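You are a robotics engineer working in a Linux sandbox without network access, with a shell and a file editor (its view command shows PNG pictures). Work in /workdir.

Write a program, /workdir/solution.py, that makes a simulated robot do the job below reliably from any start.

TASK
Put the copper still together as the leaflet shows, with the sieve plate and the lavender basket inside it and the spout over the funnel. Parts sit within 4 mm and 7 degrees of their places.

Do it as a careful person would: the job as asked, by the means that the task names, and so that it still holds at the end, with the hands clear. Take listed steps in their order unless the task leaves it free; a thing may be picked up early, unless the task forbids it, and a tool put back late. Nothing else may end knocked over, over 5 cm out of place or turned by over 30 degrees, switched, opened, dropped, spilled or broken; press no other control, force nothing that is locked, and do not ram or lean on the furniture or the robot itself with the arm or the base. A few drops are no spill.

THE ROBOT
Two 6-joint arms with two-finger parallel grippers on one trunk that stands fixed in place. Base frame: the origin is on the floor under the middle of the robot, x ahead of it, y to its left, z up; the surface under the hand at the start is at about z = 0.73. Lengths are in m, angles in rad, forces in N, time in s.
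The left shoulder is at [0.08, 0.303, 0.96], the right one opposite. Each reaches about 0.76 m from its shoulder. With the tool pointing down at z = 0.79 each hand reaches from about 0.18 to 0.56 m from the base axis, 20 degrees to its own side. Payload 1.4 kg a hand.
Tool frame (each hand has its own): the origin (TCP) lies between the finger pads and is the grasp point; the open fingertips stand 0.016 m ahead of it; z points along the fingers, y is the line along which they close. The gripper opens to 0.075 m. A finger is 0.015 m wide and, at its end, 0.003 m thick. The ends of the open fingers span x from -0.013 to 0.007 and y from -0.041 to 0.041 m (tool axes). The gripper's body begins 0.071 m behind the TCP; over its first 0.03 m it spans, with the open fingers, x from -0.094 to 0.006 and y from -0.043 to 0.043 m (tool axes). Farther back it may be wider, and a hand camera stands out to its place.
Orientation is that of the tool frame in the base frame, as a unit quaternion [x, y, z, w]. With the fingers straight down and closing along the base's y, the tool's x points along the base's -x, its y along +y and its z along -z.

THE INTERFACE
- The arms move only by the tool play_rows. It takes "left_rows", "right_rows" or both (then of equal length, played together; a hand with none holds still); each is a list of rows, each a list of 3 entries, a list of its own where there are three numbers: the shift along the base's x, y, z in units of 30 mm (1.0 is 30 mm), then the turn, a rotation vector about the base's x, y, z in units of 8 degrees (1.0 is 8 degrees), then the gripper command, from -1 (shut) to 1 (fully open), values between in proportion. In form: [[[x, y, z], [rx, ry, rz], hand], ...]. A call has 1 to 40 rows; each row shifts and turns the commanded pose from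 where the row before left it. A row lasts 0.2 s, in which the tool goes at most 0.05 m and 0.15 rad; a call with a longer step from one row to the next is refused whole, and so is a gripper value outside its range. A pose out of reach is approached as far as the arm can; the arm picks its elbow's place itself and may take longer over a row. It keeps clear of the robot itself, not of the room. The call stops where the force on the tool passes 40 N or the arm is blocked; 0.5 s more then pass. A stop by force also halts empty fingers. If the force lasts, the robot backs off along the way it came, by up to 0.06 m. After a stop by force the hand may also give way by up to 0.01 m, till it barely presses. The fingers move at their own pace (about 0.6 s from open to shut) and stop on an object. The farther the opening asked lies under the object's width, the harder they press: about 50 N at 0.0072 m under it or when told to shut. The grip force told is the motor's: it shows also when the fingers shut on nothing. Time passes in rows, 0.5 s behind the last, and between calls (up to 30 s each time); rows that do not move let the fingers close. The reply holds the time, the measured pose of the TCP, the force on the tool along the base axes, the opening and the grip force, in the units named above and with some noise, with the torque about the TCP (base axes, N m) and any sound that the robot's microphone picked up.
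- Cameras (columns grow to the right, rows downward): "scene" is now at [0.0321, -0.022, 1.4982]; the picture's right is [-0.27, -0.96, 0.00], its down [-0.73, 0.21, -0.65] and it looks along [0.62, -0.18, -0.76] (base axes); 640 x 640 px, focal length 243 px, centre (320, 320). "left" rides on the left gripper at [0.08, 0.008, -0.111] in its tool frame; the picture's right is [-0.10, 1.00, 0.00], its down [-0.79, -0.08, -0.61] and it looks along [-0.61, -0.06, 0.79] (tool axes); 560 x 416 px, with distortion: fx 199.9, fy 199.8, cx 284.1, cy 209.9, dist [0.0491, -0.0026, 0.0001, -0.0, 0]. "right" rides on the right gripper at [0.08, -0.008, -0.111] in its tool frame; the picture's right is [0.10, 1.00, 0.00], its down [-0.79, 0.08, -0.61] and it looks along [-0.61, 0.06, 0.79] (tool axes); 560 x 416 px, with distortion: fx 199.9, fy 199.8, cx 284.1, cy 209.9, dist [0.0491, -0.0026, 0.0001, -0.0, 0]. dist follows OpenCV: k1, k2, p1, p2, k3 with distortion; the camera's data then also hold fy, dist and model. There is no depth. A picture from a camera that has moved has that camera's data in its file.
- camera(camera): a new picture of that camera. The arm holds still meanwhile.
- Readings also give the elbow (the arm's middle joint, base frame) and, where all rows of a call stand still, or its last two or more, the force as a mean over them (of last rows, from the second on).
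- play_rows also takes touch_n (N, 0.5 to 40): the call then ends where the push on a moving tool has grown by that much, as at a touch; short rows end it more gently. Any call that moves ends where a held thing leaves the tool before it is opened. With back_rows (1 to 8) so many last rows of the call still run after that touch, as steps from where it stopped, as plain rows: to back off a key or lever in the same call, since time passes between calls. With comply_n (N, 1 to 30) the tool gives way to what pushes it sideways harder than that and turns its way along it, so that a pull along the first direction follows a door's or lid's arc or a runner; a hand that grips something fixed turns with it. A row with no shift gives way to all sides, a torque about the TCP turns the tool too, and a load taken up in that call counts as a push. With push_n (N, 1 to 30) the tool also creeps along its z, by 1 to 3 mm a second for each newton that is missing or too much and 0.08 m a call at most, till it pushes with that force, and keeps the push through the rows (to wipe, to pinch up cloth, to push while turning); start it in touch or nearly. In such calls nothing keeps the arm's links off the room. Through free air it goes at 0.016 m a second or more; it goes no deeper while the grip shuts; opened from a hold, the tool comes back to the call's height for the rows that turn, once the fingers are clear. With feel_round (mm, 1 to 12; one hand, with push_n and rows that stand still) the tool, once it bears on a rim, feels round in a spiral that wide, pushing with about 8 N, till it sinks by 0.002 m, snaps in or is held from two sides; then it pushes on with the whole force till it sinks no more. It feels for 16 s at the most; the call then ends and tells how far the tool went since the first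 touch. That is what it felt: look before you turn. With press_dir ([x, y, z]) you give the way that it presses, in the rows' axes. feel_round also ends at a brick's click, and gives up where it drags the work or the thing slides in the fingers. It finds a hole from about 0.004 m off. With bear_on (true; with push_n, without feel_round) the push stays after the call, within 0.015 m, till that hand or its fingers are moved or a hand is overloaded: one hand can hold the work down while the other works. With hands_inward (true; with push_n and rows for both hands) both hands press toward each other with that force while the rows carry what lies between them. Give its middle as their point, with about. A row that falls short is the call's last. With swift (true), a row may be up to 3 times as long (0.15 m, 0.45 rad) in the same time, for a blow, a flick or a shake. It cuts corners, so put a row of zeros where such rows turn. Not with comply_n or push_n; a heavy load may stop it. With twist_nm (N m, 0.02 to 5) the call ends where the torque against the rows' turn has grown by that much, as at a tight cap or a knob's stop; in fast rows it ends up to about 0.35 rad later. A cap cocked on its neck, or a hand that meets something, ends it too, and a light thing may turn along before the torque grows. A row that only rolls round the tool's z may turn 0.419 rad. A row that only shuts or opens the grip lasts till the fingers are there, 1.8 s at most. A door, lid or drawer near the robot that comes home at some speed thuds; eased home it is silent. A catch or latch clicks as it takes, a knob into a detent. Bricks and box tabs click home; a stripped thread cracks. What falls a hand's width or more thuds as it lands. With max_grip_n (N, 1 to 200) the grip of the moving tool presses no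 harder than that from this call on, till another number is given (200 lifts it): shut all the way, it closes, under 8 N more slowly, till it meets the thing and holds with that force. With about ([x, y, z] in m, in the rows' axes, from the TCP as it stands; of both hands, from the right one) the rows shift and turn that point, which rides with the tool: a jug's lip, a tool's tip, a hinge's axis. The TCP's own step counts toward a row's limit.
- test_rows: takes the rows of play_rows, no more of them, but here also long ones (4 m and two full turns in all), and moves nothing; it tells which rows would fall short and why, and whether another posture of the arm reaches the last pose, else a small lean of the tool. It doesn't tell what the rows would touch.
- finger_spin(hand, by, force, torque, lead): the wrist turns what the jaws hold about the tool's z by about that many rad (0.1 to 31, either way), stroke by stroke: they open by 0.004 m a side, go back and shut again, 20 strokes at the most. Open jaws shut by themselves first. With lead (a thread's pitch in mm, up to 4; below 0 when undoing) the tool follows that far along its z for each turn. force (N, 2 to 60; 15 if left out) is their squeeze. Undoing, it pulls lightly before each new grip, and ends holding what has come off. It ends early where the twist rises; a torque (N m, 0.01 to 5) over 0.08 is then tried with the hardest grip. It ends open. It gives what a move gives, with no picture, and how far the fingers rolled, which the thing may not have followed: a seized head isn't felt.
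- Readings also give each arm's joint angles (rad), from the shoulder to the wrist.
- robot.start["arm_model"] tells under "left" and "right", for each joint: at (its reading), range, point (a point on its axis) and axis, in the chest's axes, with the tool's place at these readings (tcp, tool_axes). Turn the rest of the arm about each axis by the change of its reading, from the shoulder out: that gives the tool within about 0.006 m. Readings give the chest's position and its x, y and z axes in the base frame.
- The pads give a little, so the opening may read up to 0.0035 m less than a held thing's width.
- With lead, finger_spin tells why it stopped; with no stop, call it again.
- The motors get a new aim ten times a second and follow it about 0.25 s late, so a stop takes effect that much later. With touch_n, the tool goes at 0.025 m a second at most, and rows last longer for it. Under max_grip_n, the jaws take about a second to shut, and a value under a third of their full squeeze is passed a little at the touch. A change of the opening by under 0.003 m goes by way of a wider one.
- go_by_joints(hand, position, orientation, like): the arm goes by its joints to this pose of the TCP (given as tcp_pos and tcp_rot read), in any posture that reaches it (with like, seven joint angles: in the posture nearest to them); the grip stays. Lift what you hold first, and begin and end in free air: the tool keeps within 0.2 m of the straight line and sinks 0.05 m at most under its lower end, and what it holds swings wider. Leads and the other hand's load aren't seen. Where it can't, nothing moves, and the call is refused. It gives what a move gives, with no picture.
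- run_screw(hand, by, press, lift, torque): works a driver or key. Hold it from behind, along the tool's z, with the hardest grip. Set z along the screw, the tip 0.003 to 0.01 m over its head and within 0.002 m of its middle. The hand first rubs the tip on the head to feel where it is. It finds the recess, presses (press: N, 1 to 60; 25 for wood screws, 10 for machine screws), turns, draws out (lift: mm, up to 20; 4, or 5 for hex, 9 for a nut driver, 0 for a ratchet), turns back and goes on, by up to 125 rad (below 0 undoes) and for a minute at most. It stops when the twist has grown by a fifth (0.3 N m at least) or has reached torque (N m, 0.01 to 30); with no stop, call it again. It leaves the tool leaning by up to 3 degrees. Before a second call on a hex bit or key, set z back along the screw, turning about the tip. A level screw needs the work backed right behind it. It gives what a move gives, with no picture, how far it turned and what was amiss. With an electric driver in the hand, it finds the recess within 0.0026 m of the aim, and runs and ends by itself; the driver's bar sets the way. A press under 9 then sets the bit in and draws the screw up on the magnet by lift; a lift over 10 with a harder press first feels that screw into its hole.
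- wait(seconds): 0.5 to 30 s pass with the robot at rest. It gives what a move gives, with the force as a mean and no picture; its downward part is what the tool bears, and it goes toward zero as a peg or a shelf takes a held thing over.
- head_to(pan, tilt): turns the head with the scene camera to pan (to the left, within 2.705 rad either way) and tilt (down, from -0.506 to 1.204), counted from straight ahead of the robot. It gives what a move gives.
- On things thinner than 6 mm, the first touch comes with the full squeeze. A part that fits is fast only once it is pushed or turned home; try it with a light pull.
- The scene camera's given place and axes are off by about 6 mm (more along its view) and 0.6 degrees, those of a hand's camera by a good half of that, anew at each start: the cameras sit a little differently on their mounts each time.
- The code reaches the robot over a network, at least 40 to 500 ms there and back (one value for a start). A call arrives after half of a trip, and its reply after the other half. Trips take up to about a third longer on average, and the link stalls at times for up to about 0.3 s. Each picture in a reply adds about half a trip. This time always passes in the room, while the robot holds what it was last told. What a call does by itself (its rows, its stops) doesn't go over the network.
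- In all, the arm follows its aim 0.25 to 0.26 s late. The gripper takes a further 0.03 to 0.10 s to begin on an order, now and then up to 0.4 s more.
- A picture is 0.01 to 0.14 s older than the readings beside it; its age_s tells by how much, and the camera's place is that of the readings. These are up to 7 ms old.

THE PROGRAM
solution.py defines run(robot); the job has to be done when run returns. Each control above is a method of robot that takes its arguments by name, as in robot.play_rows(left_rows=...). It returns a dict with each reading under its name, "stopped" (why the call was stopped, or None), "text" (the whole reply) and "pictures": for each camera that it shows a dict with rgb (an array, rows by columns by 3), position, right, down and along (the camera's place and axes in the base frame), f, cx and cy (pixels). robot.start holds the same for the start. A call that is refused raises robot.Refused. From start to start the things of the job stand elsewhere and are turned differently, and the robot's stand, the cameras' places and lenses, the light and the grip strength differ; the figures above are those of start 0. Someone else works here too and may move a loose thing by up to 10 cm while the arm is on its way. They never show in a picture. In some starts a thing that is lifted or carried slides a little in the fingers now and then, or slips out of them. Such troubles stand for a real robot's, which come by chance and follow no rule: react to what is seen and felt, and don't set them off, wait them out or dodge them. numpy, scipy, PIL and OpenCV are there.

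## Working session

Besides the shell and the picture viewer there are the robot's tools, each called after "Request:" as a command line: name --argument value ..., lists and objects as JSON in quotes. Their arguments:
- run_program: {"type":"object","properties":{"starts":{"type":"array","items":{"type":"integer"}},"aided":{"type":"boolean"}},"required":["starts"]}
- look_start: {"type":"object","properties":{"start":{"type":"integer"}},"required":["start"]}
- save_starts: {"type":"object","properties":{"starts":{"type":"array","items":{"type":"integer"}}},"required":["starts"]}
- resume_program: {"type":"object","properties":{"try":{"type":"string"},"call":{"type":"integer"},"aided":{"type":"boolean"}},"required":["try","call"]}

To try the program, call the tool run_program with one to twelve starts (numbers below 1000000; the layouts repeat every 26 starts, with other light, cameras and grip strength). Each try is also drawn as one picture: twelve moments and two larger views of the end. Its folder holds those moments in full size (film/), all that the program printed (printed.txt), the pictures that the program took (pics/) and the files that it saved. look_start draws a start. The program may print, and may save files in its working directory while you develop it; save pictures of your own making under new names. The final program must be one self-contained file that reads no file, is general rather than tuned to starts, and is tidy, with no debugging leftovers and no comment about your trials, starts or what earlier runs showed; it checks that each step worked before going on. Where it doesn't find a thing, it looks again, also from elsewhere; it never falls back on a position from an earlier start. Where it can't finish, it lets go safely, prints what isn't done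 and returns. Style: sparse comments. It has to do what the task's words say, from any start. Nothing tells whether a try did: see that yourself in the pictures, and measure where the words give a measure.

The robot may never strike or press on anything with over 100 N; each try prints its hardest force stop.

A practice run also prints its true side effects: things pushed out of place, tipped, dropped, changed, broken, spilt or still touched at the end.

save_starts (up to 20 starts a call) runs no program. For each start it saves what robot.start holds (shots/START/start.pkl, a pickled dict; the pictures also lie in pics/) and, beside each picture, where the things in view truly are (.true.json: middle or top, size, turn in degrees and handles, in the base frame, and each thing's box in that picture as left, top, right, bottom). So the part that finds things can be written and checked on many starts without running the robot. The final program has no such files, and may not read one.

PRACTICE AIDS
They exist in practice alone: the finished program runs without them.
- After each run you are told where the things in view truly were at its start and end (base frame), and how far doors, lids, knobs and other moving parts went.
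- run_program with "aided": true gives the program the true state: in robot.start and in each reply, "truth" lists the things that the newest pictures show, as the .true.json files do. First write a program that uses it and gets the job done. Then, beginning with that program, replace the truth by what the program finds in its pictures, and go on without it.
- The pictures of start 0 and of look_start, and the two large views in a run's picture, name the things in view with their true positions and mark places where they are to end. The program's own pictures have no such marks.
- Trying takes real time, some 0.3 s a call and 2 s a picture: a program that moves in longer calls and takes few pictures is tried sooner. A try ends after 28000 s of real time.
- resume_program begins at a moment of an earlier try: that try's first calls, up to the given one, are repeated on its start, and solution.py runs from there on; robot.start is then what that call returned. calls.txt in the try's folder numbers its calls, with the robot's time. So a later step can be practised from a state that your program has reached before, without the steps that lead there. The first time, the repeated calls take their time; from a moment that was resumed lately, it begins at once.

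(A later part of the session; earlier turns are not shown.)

View /workdir/pics/a.png

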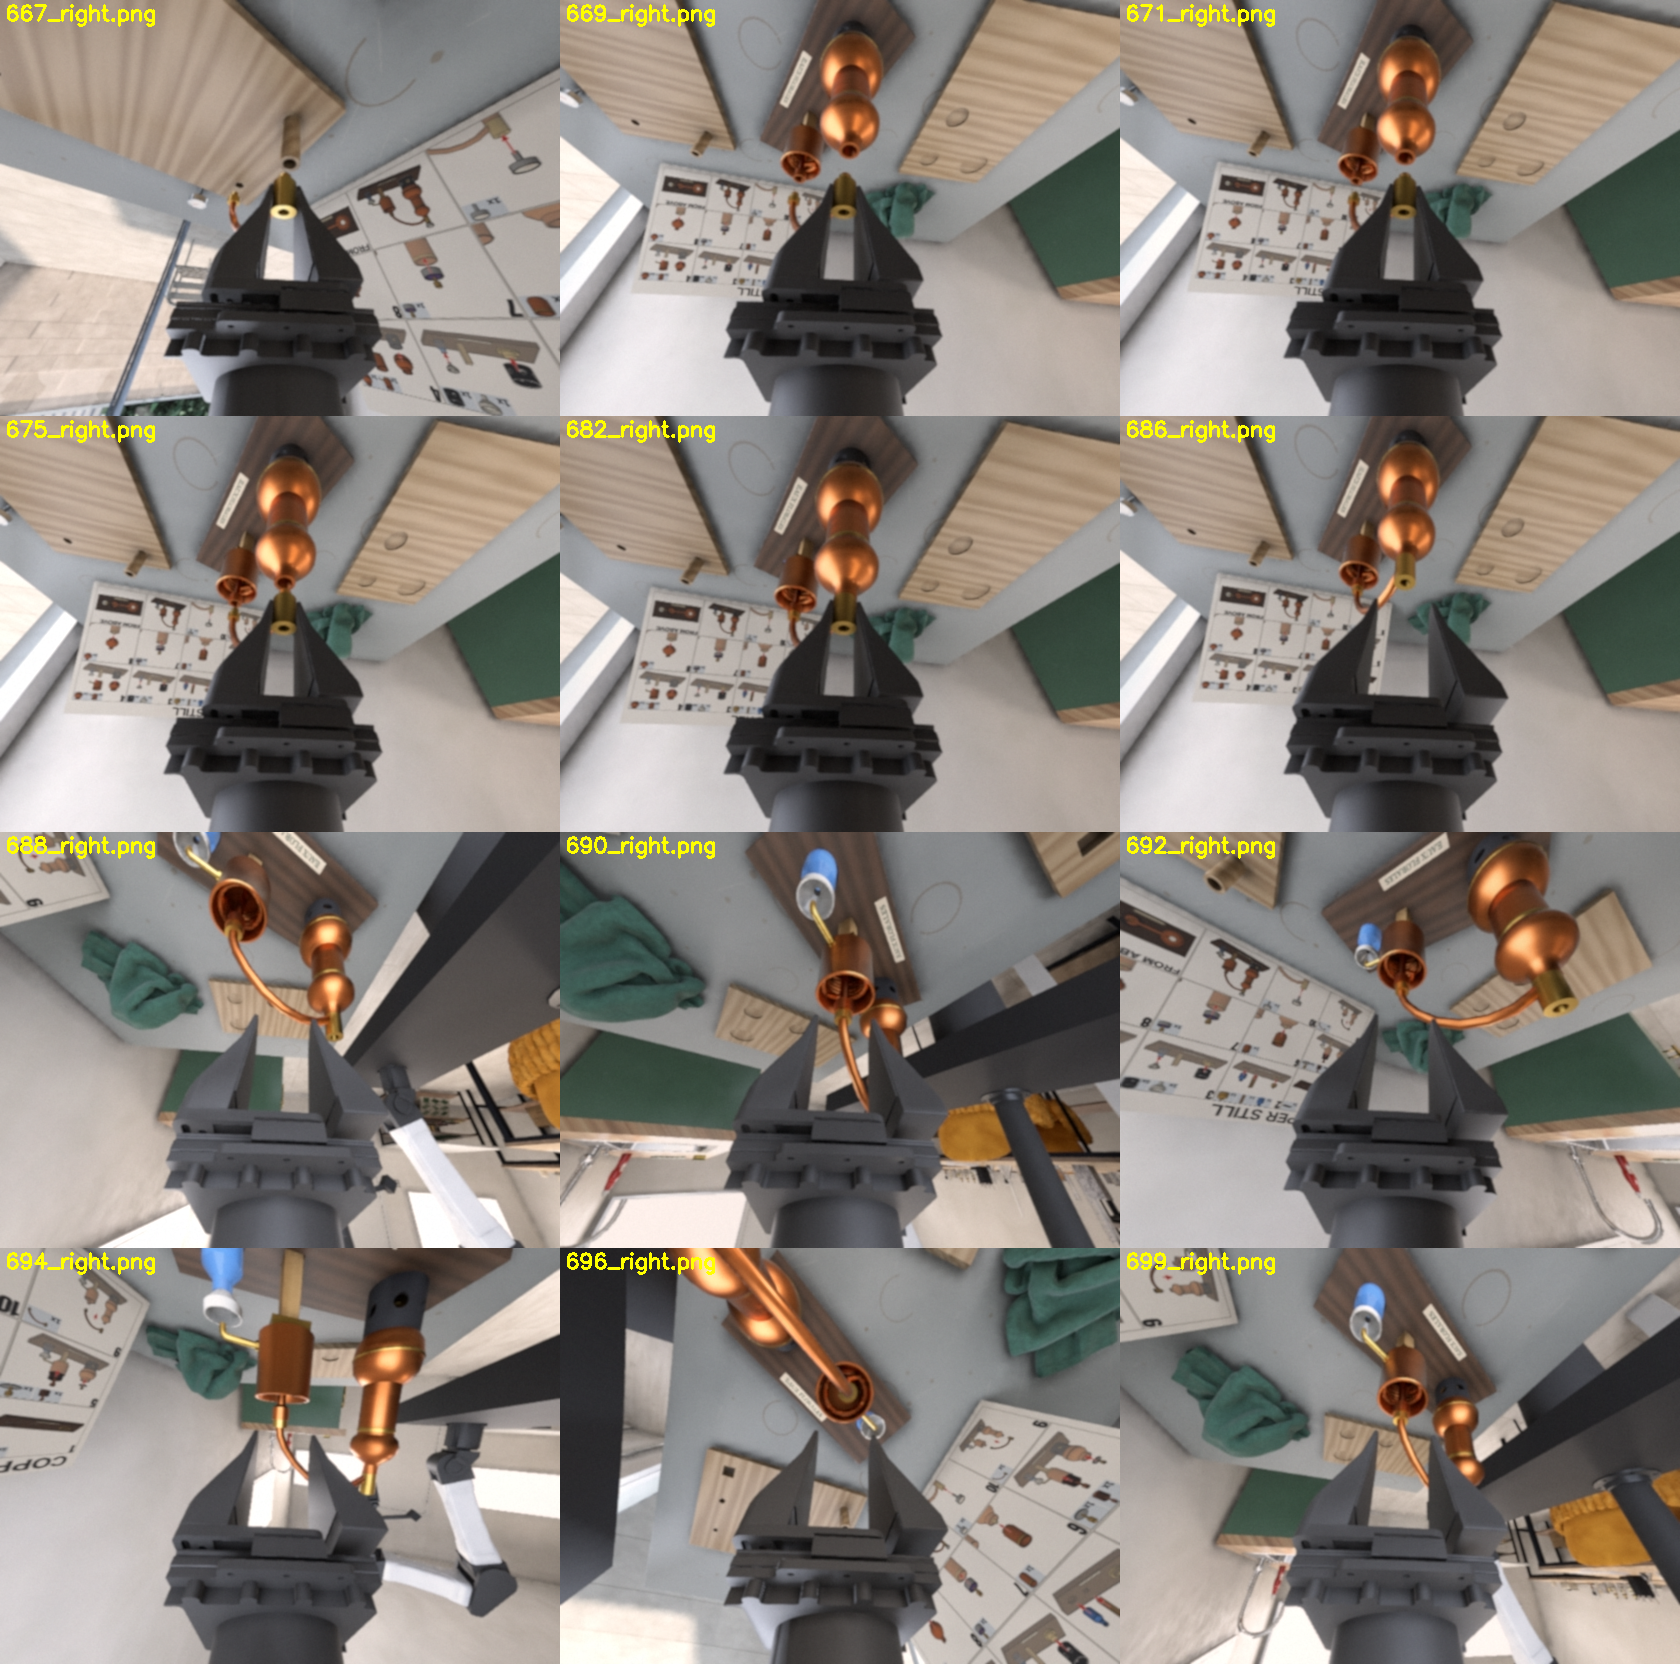

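View /workdir/pics/b.png

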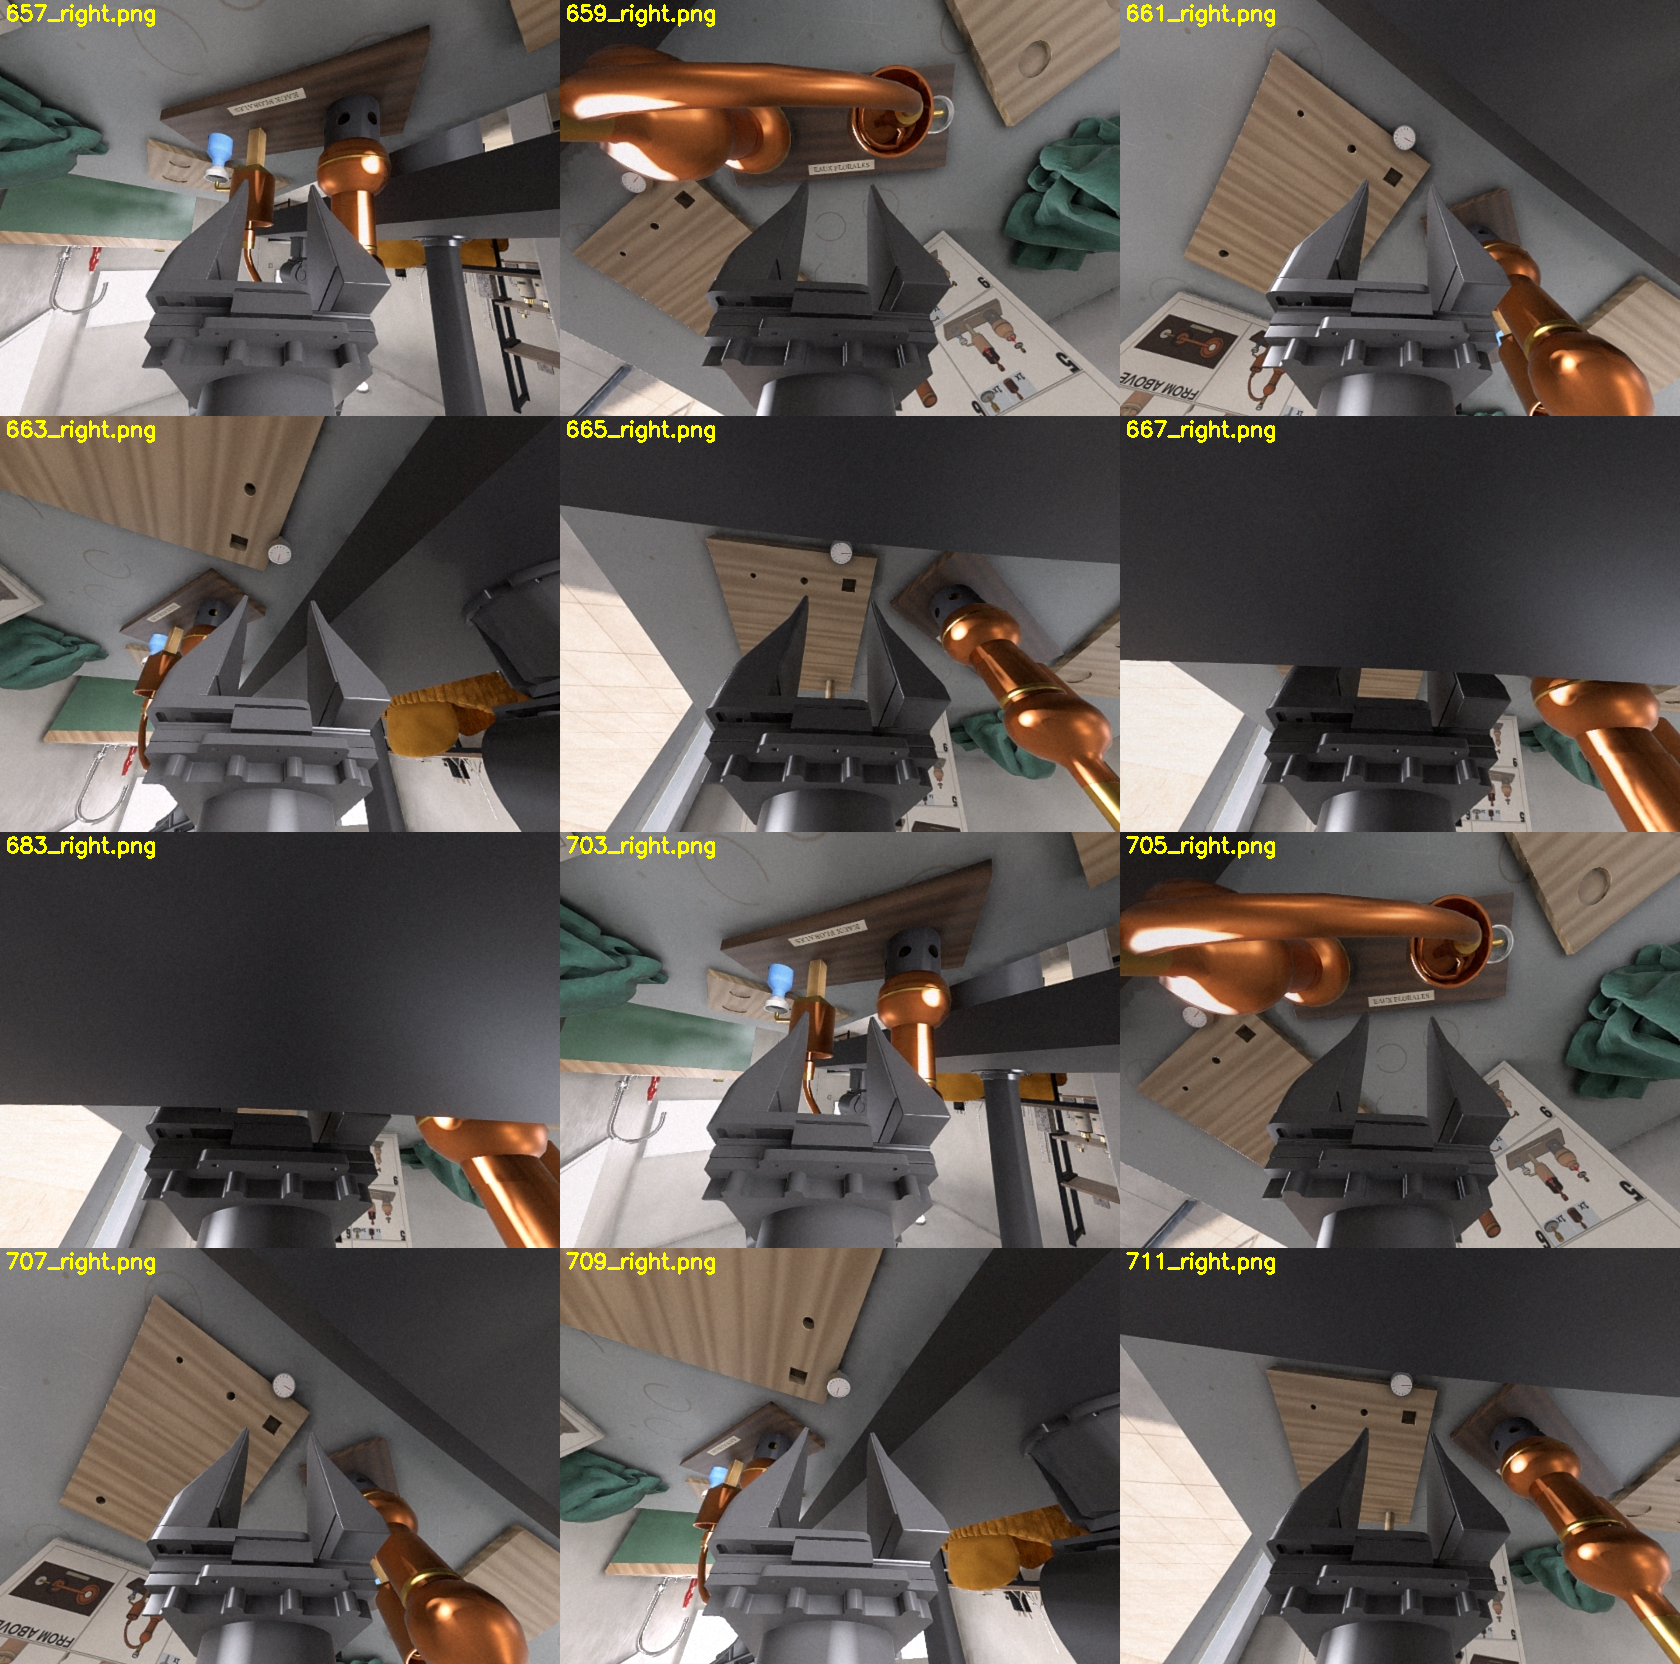

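```bash
cd /workdir; grep -n "PLATFORM" src/*.py | head -20; cat src/i_plan.py
```

```text
src/c_shapes.py:107:PLATFORM = Shape(box((-170, 168), (-445, 445), (810, 842), BLACK), step=0.05)
src/h_world.py:81:        layout = [('platform:', PLATFORM, np.eye(4))]
src/i_plan.py:41:        (_, _, under), (front, side, top) = PLATFORM.cloud.min(0), PLATFORM.cloud.max(0)


# ---------------------------------------------------------------- obstacles and paths

CELL, RINGS = 2 * MM, (0, 1, 2, 3, 5, 8, 12, 18, 24, 28, 32, 36)
NOTHING, EFFORT = np.zeros((0, 3)), np.array([1, 1, 0.8, 0.5, 0.5, 0.3])
PARK = {hand: np.array([0.1 * side, -0.45, 2.05, 1.3, 0, 0]) for hand, side in HANDS.items()}


class Terrain:
    """A height map of points and slabs. What is clear of it is also clear all the way up."""

    def __init__(self, points, slabs=(), floor=TABLE):
        corners = np.vstack([points[:, :2]] + [outline for outline, _ in slabs])
        self.low, self.floor = corners.min(0) - 0.08, floor
        self.size = ((corners.max(0) + 0.08 - self.low) / CELL).astype(int)
        heights = np.full(self.size, floor, np.float32)
        np.maximum.at(heights.ravel(), self.cells(points), points[:, 2])
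        heights = cv2.morphologyEx(heights, cv2.MORPH_CLOSE, np.ones((3, 3)))
        for outline, top in slabs:
            cells = ((outline - self.low) / CELL).astype(np.int32)[:, ::-1]
            inside = cv2.fillConvexPoly(np.zeros(self.size, np.uint8), cells, 1)
            heights[(inside > 0) & (heights < top)] = top
        self.layers = np.empty((len(RINGS), heights.size), np.float32)
        for k in range(RINGS[-1] + 1):
            if k in RINGS:
                self.layers[RINGS.index(k)] = heights.ravel()
            kernel = cv2.getStructuringElement(cv2.MORPH_RECT if k % 2 else cv2.MORPH_CROSS, (3, 3))
            heights = cv2.dilate(heights, kernel)

    def cells(self, points):
        x, y = (((points[..., k] - self.low[k]) / CELL).astype(np.int32).clip(0, self.size[k] - 1) for k in (0, 1))
        return x * self.size[1] + y

    def room(self, points, rings=len(RINGS)):
        """At least so far are these points from everything."""
        cells, z = self.cells(points), points[..., 2].astype(np.float32)
        room = np.minimum(z - self.layers[0, cells], RINGS[rings - 1] * CELL)
        for k in range(1, rings):
            room = np.minimum(room, np.maximum(z - self.layers[k, cells], RINGS[k - 1] * CELL))
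        (_, _, under), (front, side, top) = PLATFORM.cloud.min(0), PLATFORM.cloud.max(0)
        beside = np.maximum(points[..., 0] - front, abs(points[..., 1]) - side)
        beyond = np.maximum(beside, np.maximum(z - top, under - z))
        return np.minimum(room, beyond)

    def lift(self, points, ring):
        """How far these points must rise to be above all that lies within a ring's reach of them."""
        return max((self.layers[ring, self.cells(points)] - points[:, 2]).max(), 0)


@functools.cache
def probes(hand, *widths):
    """Points on a gripper that opens to these widths, with the room that each must keep."""
    cloud = FINGERS[1].cloud
    corners = FINGERS[1].pieces[0].corners
    tip = np.vstack([corners, *np.linspace(corners[1:4:2], corners[5::2], 9)[1:-1],
                     thinned(cloud[cloud[:, 2] > -0.012], 9 * MM)])
    shank = np.vstack([p.corners for p in FINGERS[1].pieces[1:]] + [thinned(cloud[cloud[:, 2] < -0.012], 0.016)])
    finger_points = np.vstack([tip + Y * w / 2 for w in widths] + [np.unique(shank, axis=0) + Y * max(widths) / 2])
    body = np.vstack([PALM.cloud[PALM.cloud[:, 2] > -0.15], CAMERAS[hand].cloud])
    points = np.vstack([finger_points, finger_points * (1, -1, 1), thinned(body, 0.024), PALM.pieces[0].corners,
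                        CAMERAS[hand].pieces[0].corners])
    return points, np.interp(-points[:, 2], (-0.005, 0.03, 0.07), (1.5 * MM, 4 * MM, 8 * MM))


def bulk(hand, q):
    """Centres of spheres that cover a gripper roughly."""
    return apply(forward(hand, q), np.array([[0, 0, -0.01], [0.05, 0, -0.11], [-0.01, 0, -0.08], [-0.07, 0, -0.08]]))


class Arm:
    """An arm where it is believed to be mounted, for planning in true joint angles."""

    def __init__(self, hand, stand):
        self.hand, self.stand = hand, stand

    def tool(self, q):
        return self.stand @ forward(self.hand, q)

    def joints(self, T):
        return inverse(self.hand, inv(self.stand) @ T)

    def link_room(self, terrain, q):
        """Room between the links and the terrain, the arm's own shoulder and the other arm, which is parked."""
        hand, idle = self.hand, other(self.hand)
        points, gripper, links = chain(hand, q)[0], bulk(hand, q), limbs(hand, q)
        own = segment_distance(gripper, points[..., :2, :] - [0.1 * Z, 0 * Z], points[..., 1:3, :]).min((-1, -2)) - 0.1
        parked = np.vstack([bulk(idle, PARK[idle]), limbs(idle, PARK[idle])[::2]])
        apart = norm(np.concatenate([gripper, links[..., -3:, :]], -2)[..., None, :] - parked, axis=-1).min((-1, -2))
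        ahead = dot(points[..., 4, :] - root(hand), turns(2, q[..., 0])[..., 0]) - 0.08
        return np.min([terrain.room(apply(self.stand, links)).min(-1) - LIMB_RADIUS, own, apart - 0.14, ahead], 0)

    def room(self, terrain, q, width, load=NOTHING):
        """Room round the whole arm. `load` holds points in the tool's frame."""
        points, keep = probes(self.hand, round(width, 3))
        points, keep = np.vstack([points, load]), np.r_[keep, np.full(len(load), 2 * MM)]
        return np.minimum((terrain.room(apply(self.tool(q), points), 8) - keep).min(-1), self.link_room(terrain, q))

    def hover(self, terrain, T, width, load=NOTHING):
        """The lowest pose straight above this one from which the arm can travel."""
        poses = shifted(T, np.outer(np.arange(0.02, 0.125, 0.005), Z))
        q, margin = self.joints(poses)
        room = np.minimum(self.room(terrain, q, width, load), 0.018)
        worse = (margin < 0.04) | ((room < 0) & (np.maximum.accumulate(room) > 0))
        return poses[np.where(np.cumsum(worse), -1, room).argmax()]

    def route(self, terrain, start, goal, width, load=NOTHING, wanted=0.014):
        """Joint positions that lead to the goal with room to spare, or None."""
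        ends = np.array([start, goal])
        tools, at_ends = self.tool(ends), np.minimum(self.room(terrain, ends, width, load), wanted) - 2.5 * MM

        def clear(a, b):
            q = np.linspace(a, b, int(abs(b - a).max() / 0.025) + 2)
            away = norm(self.tool(q)[:, None, :3, 3] - tools[:, :3, 3], axis=2)
            return (self.room(terrain, q, width, load) >= np.minimum(wanted, (at_ends + 0.15 * away).min(1))).all()

        if clear(start, goal):
            return [goal]
        rng = np.random.default_rng(0)
        shifts = np.vstack([np.outer([0.03, 0.06, 0.1, 0.15], Z), rng.normal(size=(100, 3)) * 0.05 + 0.04 * Z])
        between = rng.dirichlet((1, 1, 0.5), 500) @ [start, goal, PARK[self.hand]]
        between += rng.normal(size=(500, 6)) * (0.2, 0.3, 0.3, 0.3, 0.2, 0.3) - (0, 0.15, 0.1, 0, 0, 0)
        nodes = np.vstack([self.joints(shifted(tools[:, None], shifts))[0].reshape(-1, 6), between, PARK[self.hand]])
        nodes = nodes[(nodes > LOWEST + 0.1).all(1) & (nodes < HIGHEST - 0.1).all(1) & (nodes[:, 2] > 0.65)]
        nodes = np.vstack([ends, nodes[self.room(terrain, nodes, width, load) > wanted + 2 * MM]])
        lengths, checked = norm((nodes[:, None] - nodes) * EFFORT, axis=2) + 0.15, set()
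        for _ in range(400):
            path, before = [0], dijkstra(lengths, indices=1, return_predecessors=True)[1]
            if before[0] < 0:
                break
            while path[-1] != 1:
                path.append(before[path[-1]])
            legs = set(zip(path, path[1:]))
            blocked = [leg for leg in legs - checked if not clear(*nodes[list(leg)])]
            if not blocked:
                return nodes[path[1:]]
            checked |= legs
            for a, b in blocked:
                lengths[a, b] = lengths[b, a] = 0
        if wanted > 0.01 and terrain.floor == TABLE:
            return self.route(terrain, start, goal, width, load, wanted / 2)
        return None


# ---------------------------------------------------------------- grasps and relays

AROUND = 24
ROOMY, TIGHT = 0.018, 0.0105  # how much wider than a part the fingers come down
LET_GO = 2 / 3  # the share of that by which they open again
TOPPLY = ('funnel', 'thermometer', 'pillar')
Carry = collections.namedtuple('Carry', 'cost hand grasp axis width spare target final')


class Grasps:
    """Tool poses in a part's frame, one row of them round the grip's axis for each place, depth and lean."""

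    def __init__(self, name, makeshift):
        self.name, self.ways = name, PARTS[name].ways or AROUND
        depths = np.array([1, 5.5, 10] + [11.8] * makeshift) * MM
        grips = [(grip, 0) for grip in PARTS[name].grips]
        grips += [(grip, 3) for grip in MAKESHIFT_GRIPS.get(name, []) if makeshift]
        rows = [row for grip, penalty in grips for row in self.rows(*grip, depths, penalty)]
        self.poses, self.cost, self.width, self.axis = map(np.array, zip(*rows))

    def rows(self, a, b, width, depths, penalty):
        a, b = (end * MM * Z if np.isscalar(end) else np.array(end) * MM for end in (a, b))
        axis, length, width = frame(a, aligning(Z, unit(b - a))), norm(b - a), width * MM
        cloud, around = thinned(SHAPES[self.name].cloud, 4 * MM), np.arange(AROUND) * 2 * np.pi / AROUND
        sites = [length / 2] if length < 0.012 else np.linspace(4 * MM, length - 4 * MM, int(length / 0.015) + 2)
        for site, depth, lean in itertools.product(sites, depths, np.arange(-130, 131, 10) * DEG):
            poses = axis @ frame(site * Z, pointing(around, lean)) @ frame(-depth * Z)
            x, _, z = apply(inv(poses[0]), np.linspace(a, b, 30)).T
            contact = length * ((z < 0.0135) & (z > -0.015) & (x < 0.005) & (x > 0.867 * z - 0.0135)).mean()
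            near = cloud[norm(cloud - poses[0, :3, 3], axis=1) < 0.07]
            near = apply(inv(poses if self.ways == 1 else poses[:1]), near)
            near[..., 1] = abs(near[..., 1]) - width / 2
            pinched = np.min([p.distance(near).min(-1) for p in FINGERS[1].pieces[:2]], 0) < -1.2 * MM
            cost = np.where(pinched, np.inf, np.zeros(AROUND))
            cost += penalty + 2.5 * max(1 - contact / 0.014, 0) + 3 * (depth > 0.011)
            if self.ways == 4:
                cost += np.where(np.arange(AROUND) % 6, np.inf, 60 * site)
            if contact > 3.5 * MM and np.isfinite(cost).any():
                yield poses, cost, width, np.array([a, b])

    def room(self, terrain, hand, tools, rows, widths):
        room = np.zeros(len(tools))
        for width in set(self.width[rows]):
            points, keep = probes(hand, *(min(width + w, OPEN) for w in widths))
            these = np.flatnonzero(self.width[rows] == width)
            for some in np.array_split(these, len(these) // 400 + 1):
                room[some] = (terrain.room(apply(tools[some], points), 6) - keep).min(1, initial=1)
        return room

    def own_cost(self, R, spare):
        """What each grasp costs wherever the part rests in this rotation, the fingers coming straight down."""
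        cloud, tools = apply(frame(X, R), SHAPES[self.name].cloud), frame(X, R) @ self.poses
        lean = np.arccos(-tools[..., 2, 2].clip(-1, 1))
        cost = self.cost + (lean / (45 * DEG)) ** 2 + (tools[..., 2, 1] / 0.4) ** 2
        if R[2, 2] > 0.99:
            overhead = tools[..., 2, :3] @ unit(MOUNT['right'][:3, 3] * (1, 0, 1))
            cost += np.interp(overhead, np.cos([32 * DEG, 10 * DEG]), (0, 4))
        cost[(lean > 95 * DEG) | (abs(tools[..., 2, 1]) > 0.65)] = np.inf
        if not PARTS[self.name].ways and R[2, 2] > 0.9999:
            row = np.flatnonzero(np.isfinite(cost[:, 0]))
            which, picks = row, tools[row, 0]
        else:
            which = np.nonzero(np.isfinite(cost))
            row, picks = which[0], tools[which]
        extra = tightness(self.room(Terrain(cloud, floor=-1), 'right', picks, row, [spare]) + 1.5 * MM)
        cost[which] += extra[:, None] if which is row else extra
        return cost

    def costs(self, arms, terrain, T, own, spare, rise):
        """The cost of every grasp for each arm with the part at T: (arms, rows, around)."""
        costs = np.full((len(arms), *own.shape), np.inf, np.float32)
        row, column = np.nonzero(np.isfinite(own))
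        tools = T @ self.poses[row, column]
        for k, arm in enumerate(arms):
            q, margin = arm.joints(np.array([tools, shifted(tools, rise * Z)]))
            margin = margin.min(0)
            good = np.flatnonzero(margin > (0.07 if spare > TIGHT else 0.035))
            room = self.room(terrain, arm.hand, tools[good], row[good], [0, spare])
            if T[0, 3] < 0.38:
                low, high = (self.room(terrain, arm.hand, shifted(tools[good], up * Z), row[good], [spare])
                             for up in (0.015, 0.04))
                room = np.minimum(room, np.minimum(low, np.maximum(high, -MM)))
            room = np.minimum(room, arm.link_room(terrain, q[:, good]).min(0) / 2)
            which = row[good], column[good]
            costs[k][which] = own[which] + tightness(room) + strain(q[0, good], margin[good])
        return costs

    def folded(self, costs):
        """The least cost among grasps that the part's symmetry makes alike."""
        return costs.reshape(2, -1, self.ways, AROUND // self.ways).min(2)


def strain(q, margin):
    return 3 * np.exp(-margin / 0.15) + 0.15 * dot(q[:, 4:], q[:, 4:])


def tightness(room):
    return np.where(room > -1.2 * MM, 4 * np.exp(-np.maximum(room, -0.01) / (2.5 * MM)) + 8 * (room < 0), np.inf)


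grasps_of = functools.lru_cache(3)(Grasps)


def standing(name, R, spot):
    """The pose of a part in this rotation with its middle over a spot and its lowest point on it."""
    shape = SHAPES[name]
    return frame(spot - np.r_[(R @ shape.centre)[:2], (np.vstack(shape.hulls) @ R[2]).min()], R)


def plan_transfer(grasps, T, goal, arms, terrain, stopovers, spare, whim):
    """The next carry that brings a part nearer to its goal, if need be by way of one or two stopovers."""
    name = grasps.name
    own = functools.cache(lambda up, spare: grasps.own_cost(aligning(unit(np.array(up)), Z), spare))

    def costs(pose, spare, rise=0.03):
        return grasps.costs(arms, terrain, pose, own(tuple(pose[2, :3].round(2)), spare), spare, rise)

    def step(target, put, cost, final):
        k, row, fold = np.unravel_index((first + grasps.folded(put)).argmin(), first.shape)
        a, b = (fold + c[k, row, fold::first.shape[2]].argmin() * first.shape[2] for c in (take, put))
        target = target @ flat(0, 0, 0, (b - a) * 2 * np.pi / AROUND)
        grasp = T @ grasps.poses[row, a]
        return Carry(cost, arms[k].hand, grasp, grasps.axis[row], grasps.width[row], spare, target, final)

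    take = costs(T, spare)
    take += whim * np.random.default_rng(whim).random(take.shape[:2])[..., None]
    first = grasps.folded(take)
    best, last, stops = (np.inf,), np.zeros_like(first), []
    if goal is not None:
        put = costs(goal, LET_GO * spare, terrain.lift(apply(goal, SHAPES[name].cloud), 3) + 0.02)
        last = grasps.folded(put)
        best = step(goal, put, (first + last).min(), True)
    for batch in stopovers if np.isfinite(first).any() and np.isfinite(last).any() and best[0] > 13 else ():
        for release, rest in batch:
            put = costs(release, spare)
            again = put if rest is release else costs(rest, spare)
            penalty = (6 if name in TOPPLY else 3) + 2 * (rest is not release)
            stops.append((release, put, grasps.folded(put).ravel() + penalty, grasps.folded(again).ravel()))
        if stops:
            puts, takes = (np.array([stop[k] for stop in stops]) for k in (2, 3))
            onward = (takes + last.ravel()).min(1) if goal is not None else np.zeros(len(stops))
            onward = np.minimum(onward, (takes + (puts + onward[:, None]).min(0)).min(1))
            total = (first.ravel() + puts).min(1) + onward
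            if total.min() < best[0]:
                best = step(*stops[total.argmin()][:2], total.min(), False)
        if best[0] < 24:
            break
    return best if np.isfinite(best[0]) else None


@functools.cache
def rolling(name):
    """For each whole degree of tilt, the tilt at which a part comes to rest on level ground."""
    shape, rest = body(name), np.arange(181)
    heights = ((shape.cloud.mean(0) - np.vstack(shape.hulls)) @ turns(1, rest * DEG)[:, 2].T).max(0)
    downhill = np.array([min(rest[max(k - 6, 0):k + 7], key=heights.__getitem__) for k in rest])
    for _ in range(40):
        rest = downhill[rest]
    return rest


def rest_tilts(name):
    return sorted(set(rolling(name)) - {0})


def toppled(name, T):
    """Where a part comes to rest that is let go of at this pose on level ground."""
    shape, tilt = SHAPES[name], tilt_of(T)
    fall = rot(unit(cross(Z, T[:3, 2])) * (rolling(name)[round(tilt / DEG)] * DEG - tilt))
    if name == 'swan':
        fall = aligning(T[:3, :3] @ SWAN_SIDES[int(T[2, 1] < 0)][2], Z)
    return standing(name, fall @ T[:3, :3], np.r_[apply(T, shape.centre)[:2], apply(T, shape.cloud)[:, 2].min()])


def relay_attitudes(name, T):
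    """Groups of ways to put a part down for a while: its rotation at release and at rest, and how many yaws to try."""
    fallen = toppled(name, T)
    as_it_is = [(T[:3, :3], fallen[:3, :3], 8)] * int(norm(difference(fallen, T)[3:]) > 5 * DEG)
    if name == 'swan':
        return [[(R, R, 12) for R in SWAN_SIDES], as_it_is]
    upright, rests, ways = np.eye(3), [tilt for tilt in rest_tilts(name) if tilt < 170], PARTS[name].ways
    rolls = spins(4)[1:] if ways == 1 else [upright]
    lying = [turns(1, tilt * DEG) @ R for tilt in rests for R in rolls]
    if ways == 1 and abs(tilt_of(T) - np.pi / 2) < 0.1:
        lying = [T[:3, :3]]
    falls = [(rest + 0.55 * (np.flatnonzero(rolling(name) == rest)[-1] - rest), rest) for rest in [0] + rests]
    falling = [(turns(1, release * DEG) @ R, turns(1, rest * DEG) @ R, 6) for release, rest in falls for R in rolls
               if rest + 10 < release < tilt_of(T) / DEG]
    return [[(upright, upright, {0: 1, 4: 5, 1: 8}[ways])], [(R, R, 8) for R in lying], falling + as_it_is]
```

```bash
cd /workdir; cat src/b_arm.py; sed -n 1,200p dev/t_base.py
```

```text
# ---------------------------------------------------------------- the arms

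HANDS = {'left': 1, 'right': -1}
DOWN = np.diag([-1.0, 1.0, -1.0])
UPPER_ARM, FOREARM, WRIST, TOOL = 0.264, np.array([0.245, 0, 0.06]), 0.074, np.array([0.044, 0, 0.1663])
LOWEST = np.array([-2.5, -1.53, 0.035, -1.535, -1.535, -2.059])
HIGHEST = np.array([2.5, 2.05, 3.05, 1.535, 1.535, 2.059])
OPEN = 0.075


def other(hand):
    return 'left' if hand == 'right' else 'right'


def root(hand):
    return np.array([0.06, 0.3 * HANDS[hand], 0.96])


def chain(hand, q):
    """For joint angles (..., 6): a point on each joint's axis, the axes and the tool's pose."""
    swing = turns(2, q[..., 0])
    shoulder = root(hand) + 0.02 * swing[..., 0]
    elbow = shoulder + UPPER_ARM * (swing @ turns(1, q[..., 1]))[..., 2]
    pitch = elbow + swing @ turns(1, q[..., 1] + q[..., 2] - np.pi / 2) @ FOREARM
    link = swing @ turns(1, q[..., 1:4].sum(-1) - np.pi)
    wrist = pitch - WRIST * link[..., 2]
    flange = link @ turns(0, q[..., 4])
    R = flange @ turns(2, q[..., 5]) @ DOWN
    points = np.stack([root(hand) + 0 * wrist, shoulder, elbow, pitch, wrist, wrist], -2)
    axes = np.stack([swing[..., 2], swing[..., 1], swing[..., 1], swing[..., 1], link[..., 0], flange[..., 2]], -2)
    return points, axes, frame(wrist + R @ TOOL, R)


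def forward(hand, q):
    return chain(hand, q)[2]


def inverse(hand, T):
    """Joint angles for tool poses (..., 4, 4) and how far they are from the nearest limit (below 0: out of reach)."""
    wrist = T[..., :3, 3] - T[..., :3, :3] @ TOOL - root(hand)
    swing = np.arctan2(wrist[..., 1], wrist[..., 0])
    M = turns(2, -swing) @ T[..., :3, :3] @ DOWN
    pitch = np.arctan2(M[..., 0, 2], M[..., 2, 2])
    r = np.hypot(wrist[..., 0], wrist[..., 1]) - 0.02 + WRIST * np.sin(pitch)
    z = wrist[..., 2] + WRIST * np.cos(pitch)
    fore = norm(FOREARM)
    cosine = (r * r + z * z - UPPER_ARM ** 2 - fore ** 2) / (2 * UPPER_ARM * fore)
    bend = np.arccos(np.clip(cosine, -1, 1))
    shoulder = np.arctan2(r, z) - np.arctan2(fore * np.sin(bend), UPPER_ARM + fore * np.cos(bend))
    elbow = bend + np.arctan2(FOREARM[2], FOREARM[0])
    q = np.stack([swing, shoulder, elbow, pitch + np.pi - shoulder - elbow,
                  -np.arcsin(np.clip(M[..., 1, 2], -1, 1)), np.arctan2(M[..., 1, 0], M[..., 1, 1])], -1)
    return q, np.minimum(np.minimum(q - LOWEST, HIGHEST - q).min(-1), (bend - 0.4) / 2)


def sag(hand, q):
    """Columns for the ways an arm yields: joints 2 to 6 to gravity, and the elbow when it is nearly straight."""
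    points, axes, T = chain(hand, q)
    torque = dot(cross(points[4] + T[:3, :3] @ (0.01, 0, 0.06) - points, -Z), axes)
    for j, mass in enumerate((0.6, 0.5, 0.3)):
        torque[:j + 2] += mass * dot(cross(points[j + 1:j + 3].mean(0) - points, -Z), axes)[:j + 2]
    return np.c_[np.diag(torque)[:, 1:], np.array([0, -0.5, 1, -0.5, 0, 0]) / (abs(q[2] - 0.24) ** 3 + 0.05)]


def pointing(azimuth, lean):
    """The tool leaning away from straight down towards an azimuth, its fingers closing level."""
    return turns(2, azimuth) @ turns(1, -np.asarray(lean)) @ DOWN


def camera_mount(side):
    axes = np.array([[-0.0973 * side, 0.9953, 0], [-0.7877, -0.0769 * side, -0.6113],
                     [-0.6084, -0.0597 * side, 0.7914]])
    u, _, v = np.linalg.svd(axes.T)
    return frame((0.080, 0.008 * side, -0.1113), u @ v)


MOUNT = {hand: camera_mount(side) for hand, side in HANDS.items()}
from spy import *
from t_mount import stream
import glob,sys
for d in sorted(sum((glob.glob('/workdir/runs/'+p) for p in sys.argv[1:]),[])):
    if not glob.glob(d+'/rec.pkl'): continue
    last=None;pr=None
    for r in stream(d+'/rec.pkl'):
        for n in ('base',):
            t=r['truth'].get(n)
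            if not t: continue
            now=np.r_[np.array(t['centre'][:2])*1e3,t['yaw']]
            if last is not None and (norm(now[:2]-last[:2])>1.5 or abs(now[2]-last[2])>1.1): print(d.split('/')[-1],pr,'->',r['n'],r['name'],r['tag'],(now-last).round(),'%.2f/%d'%r['seen'].get('base',(0,0)))
            last=now;pr=r['n']
```

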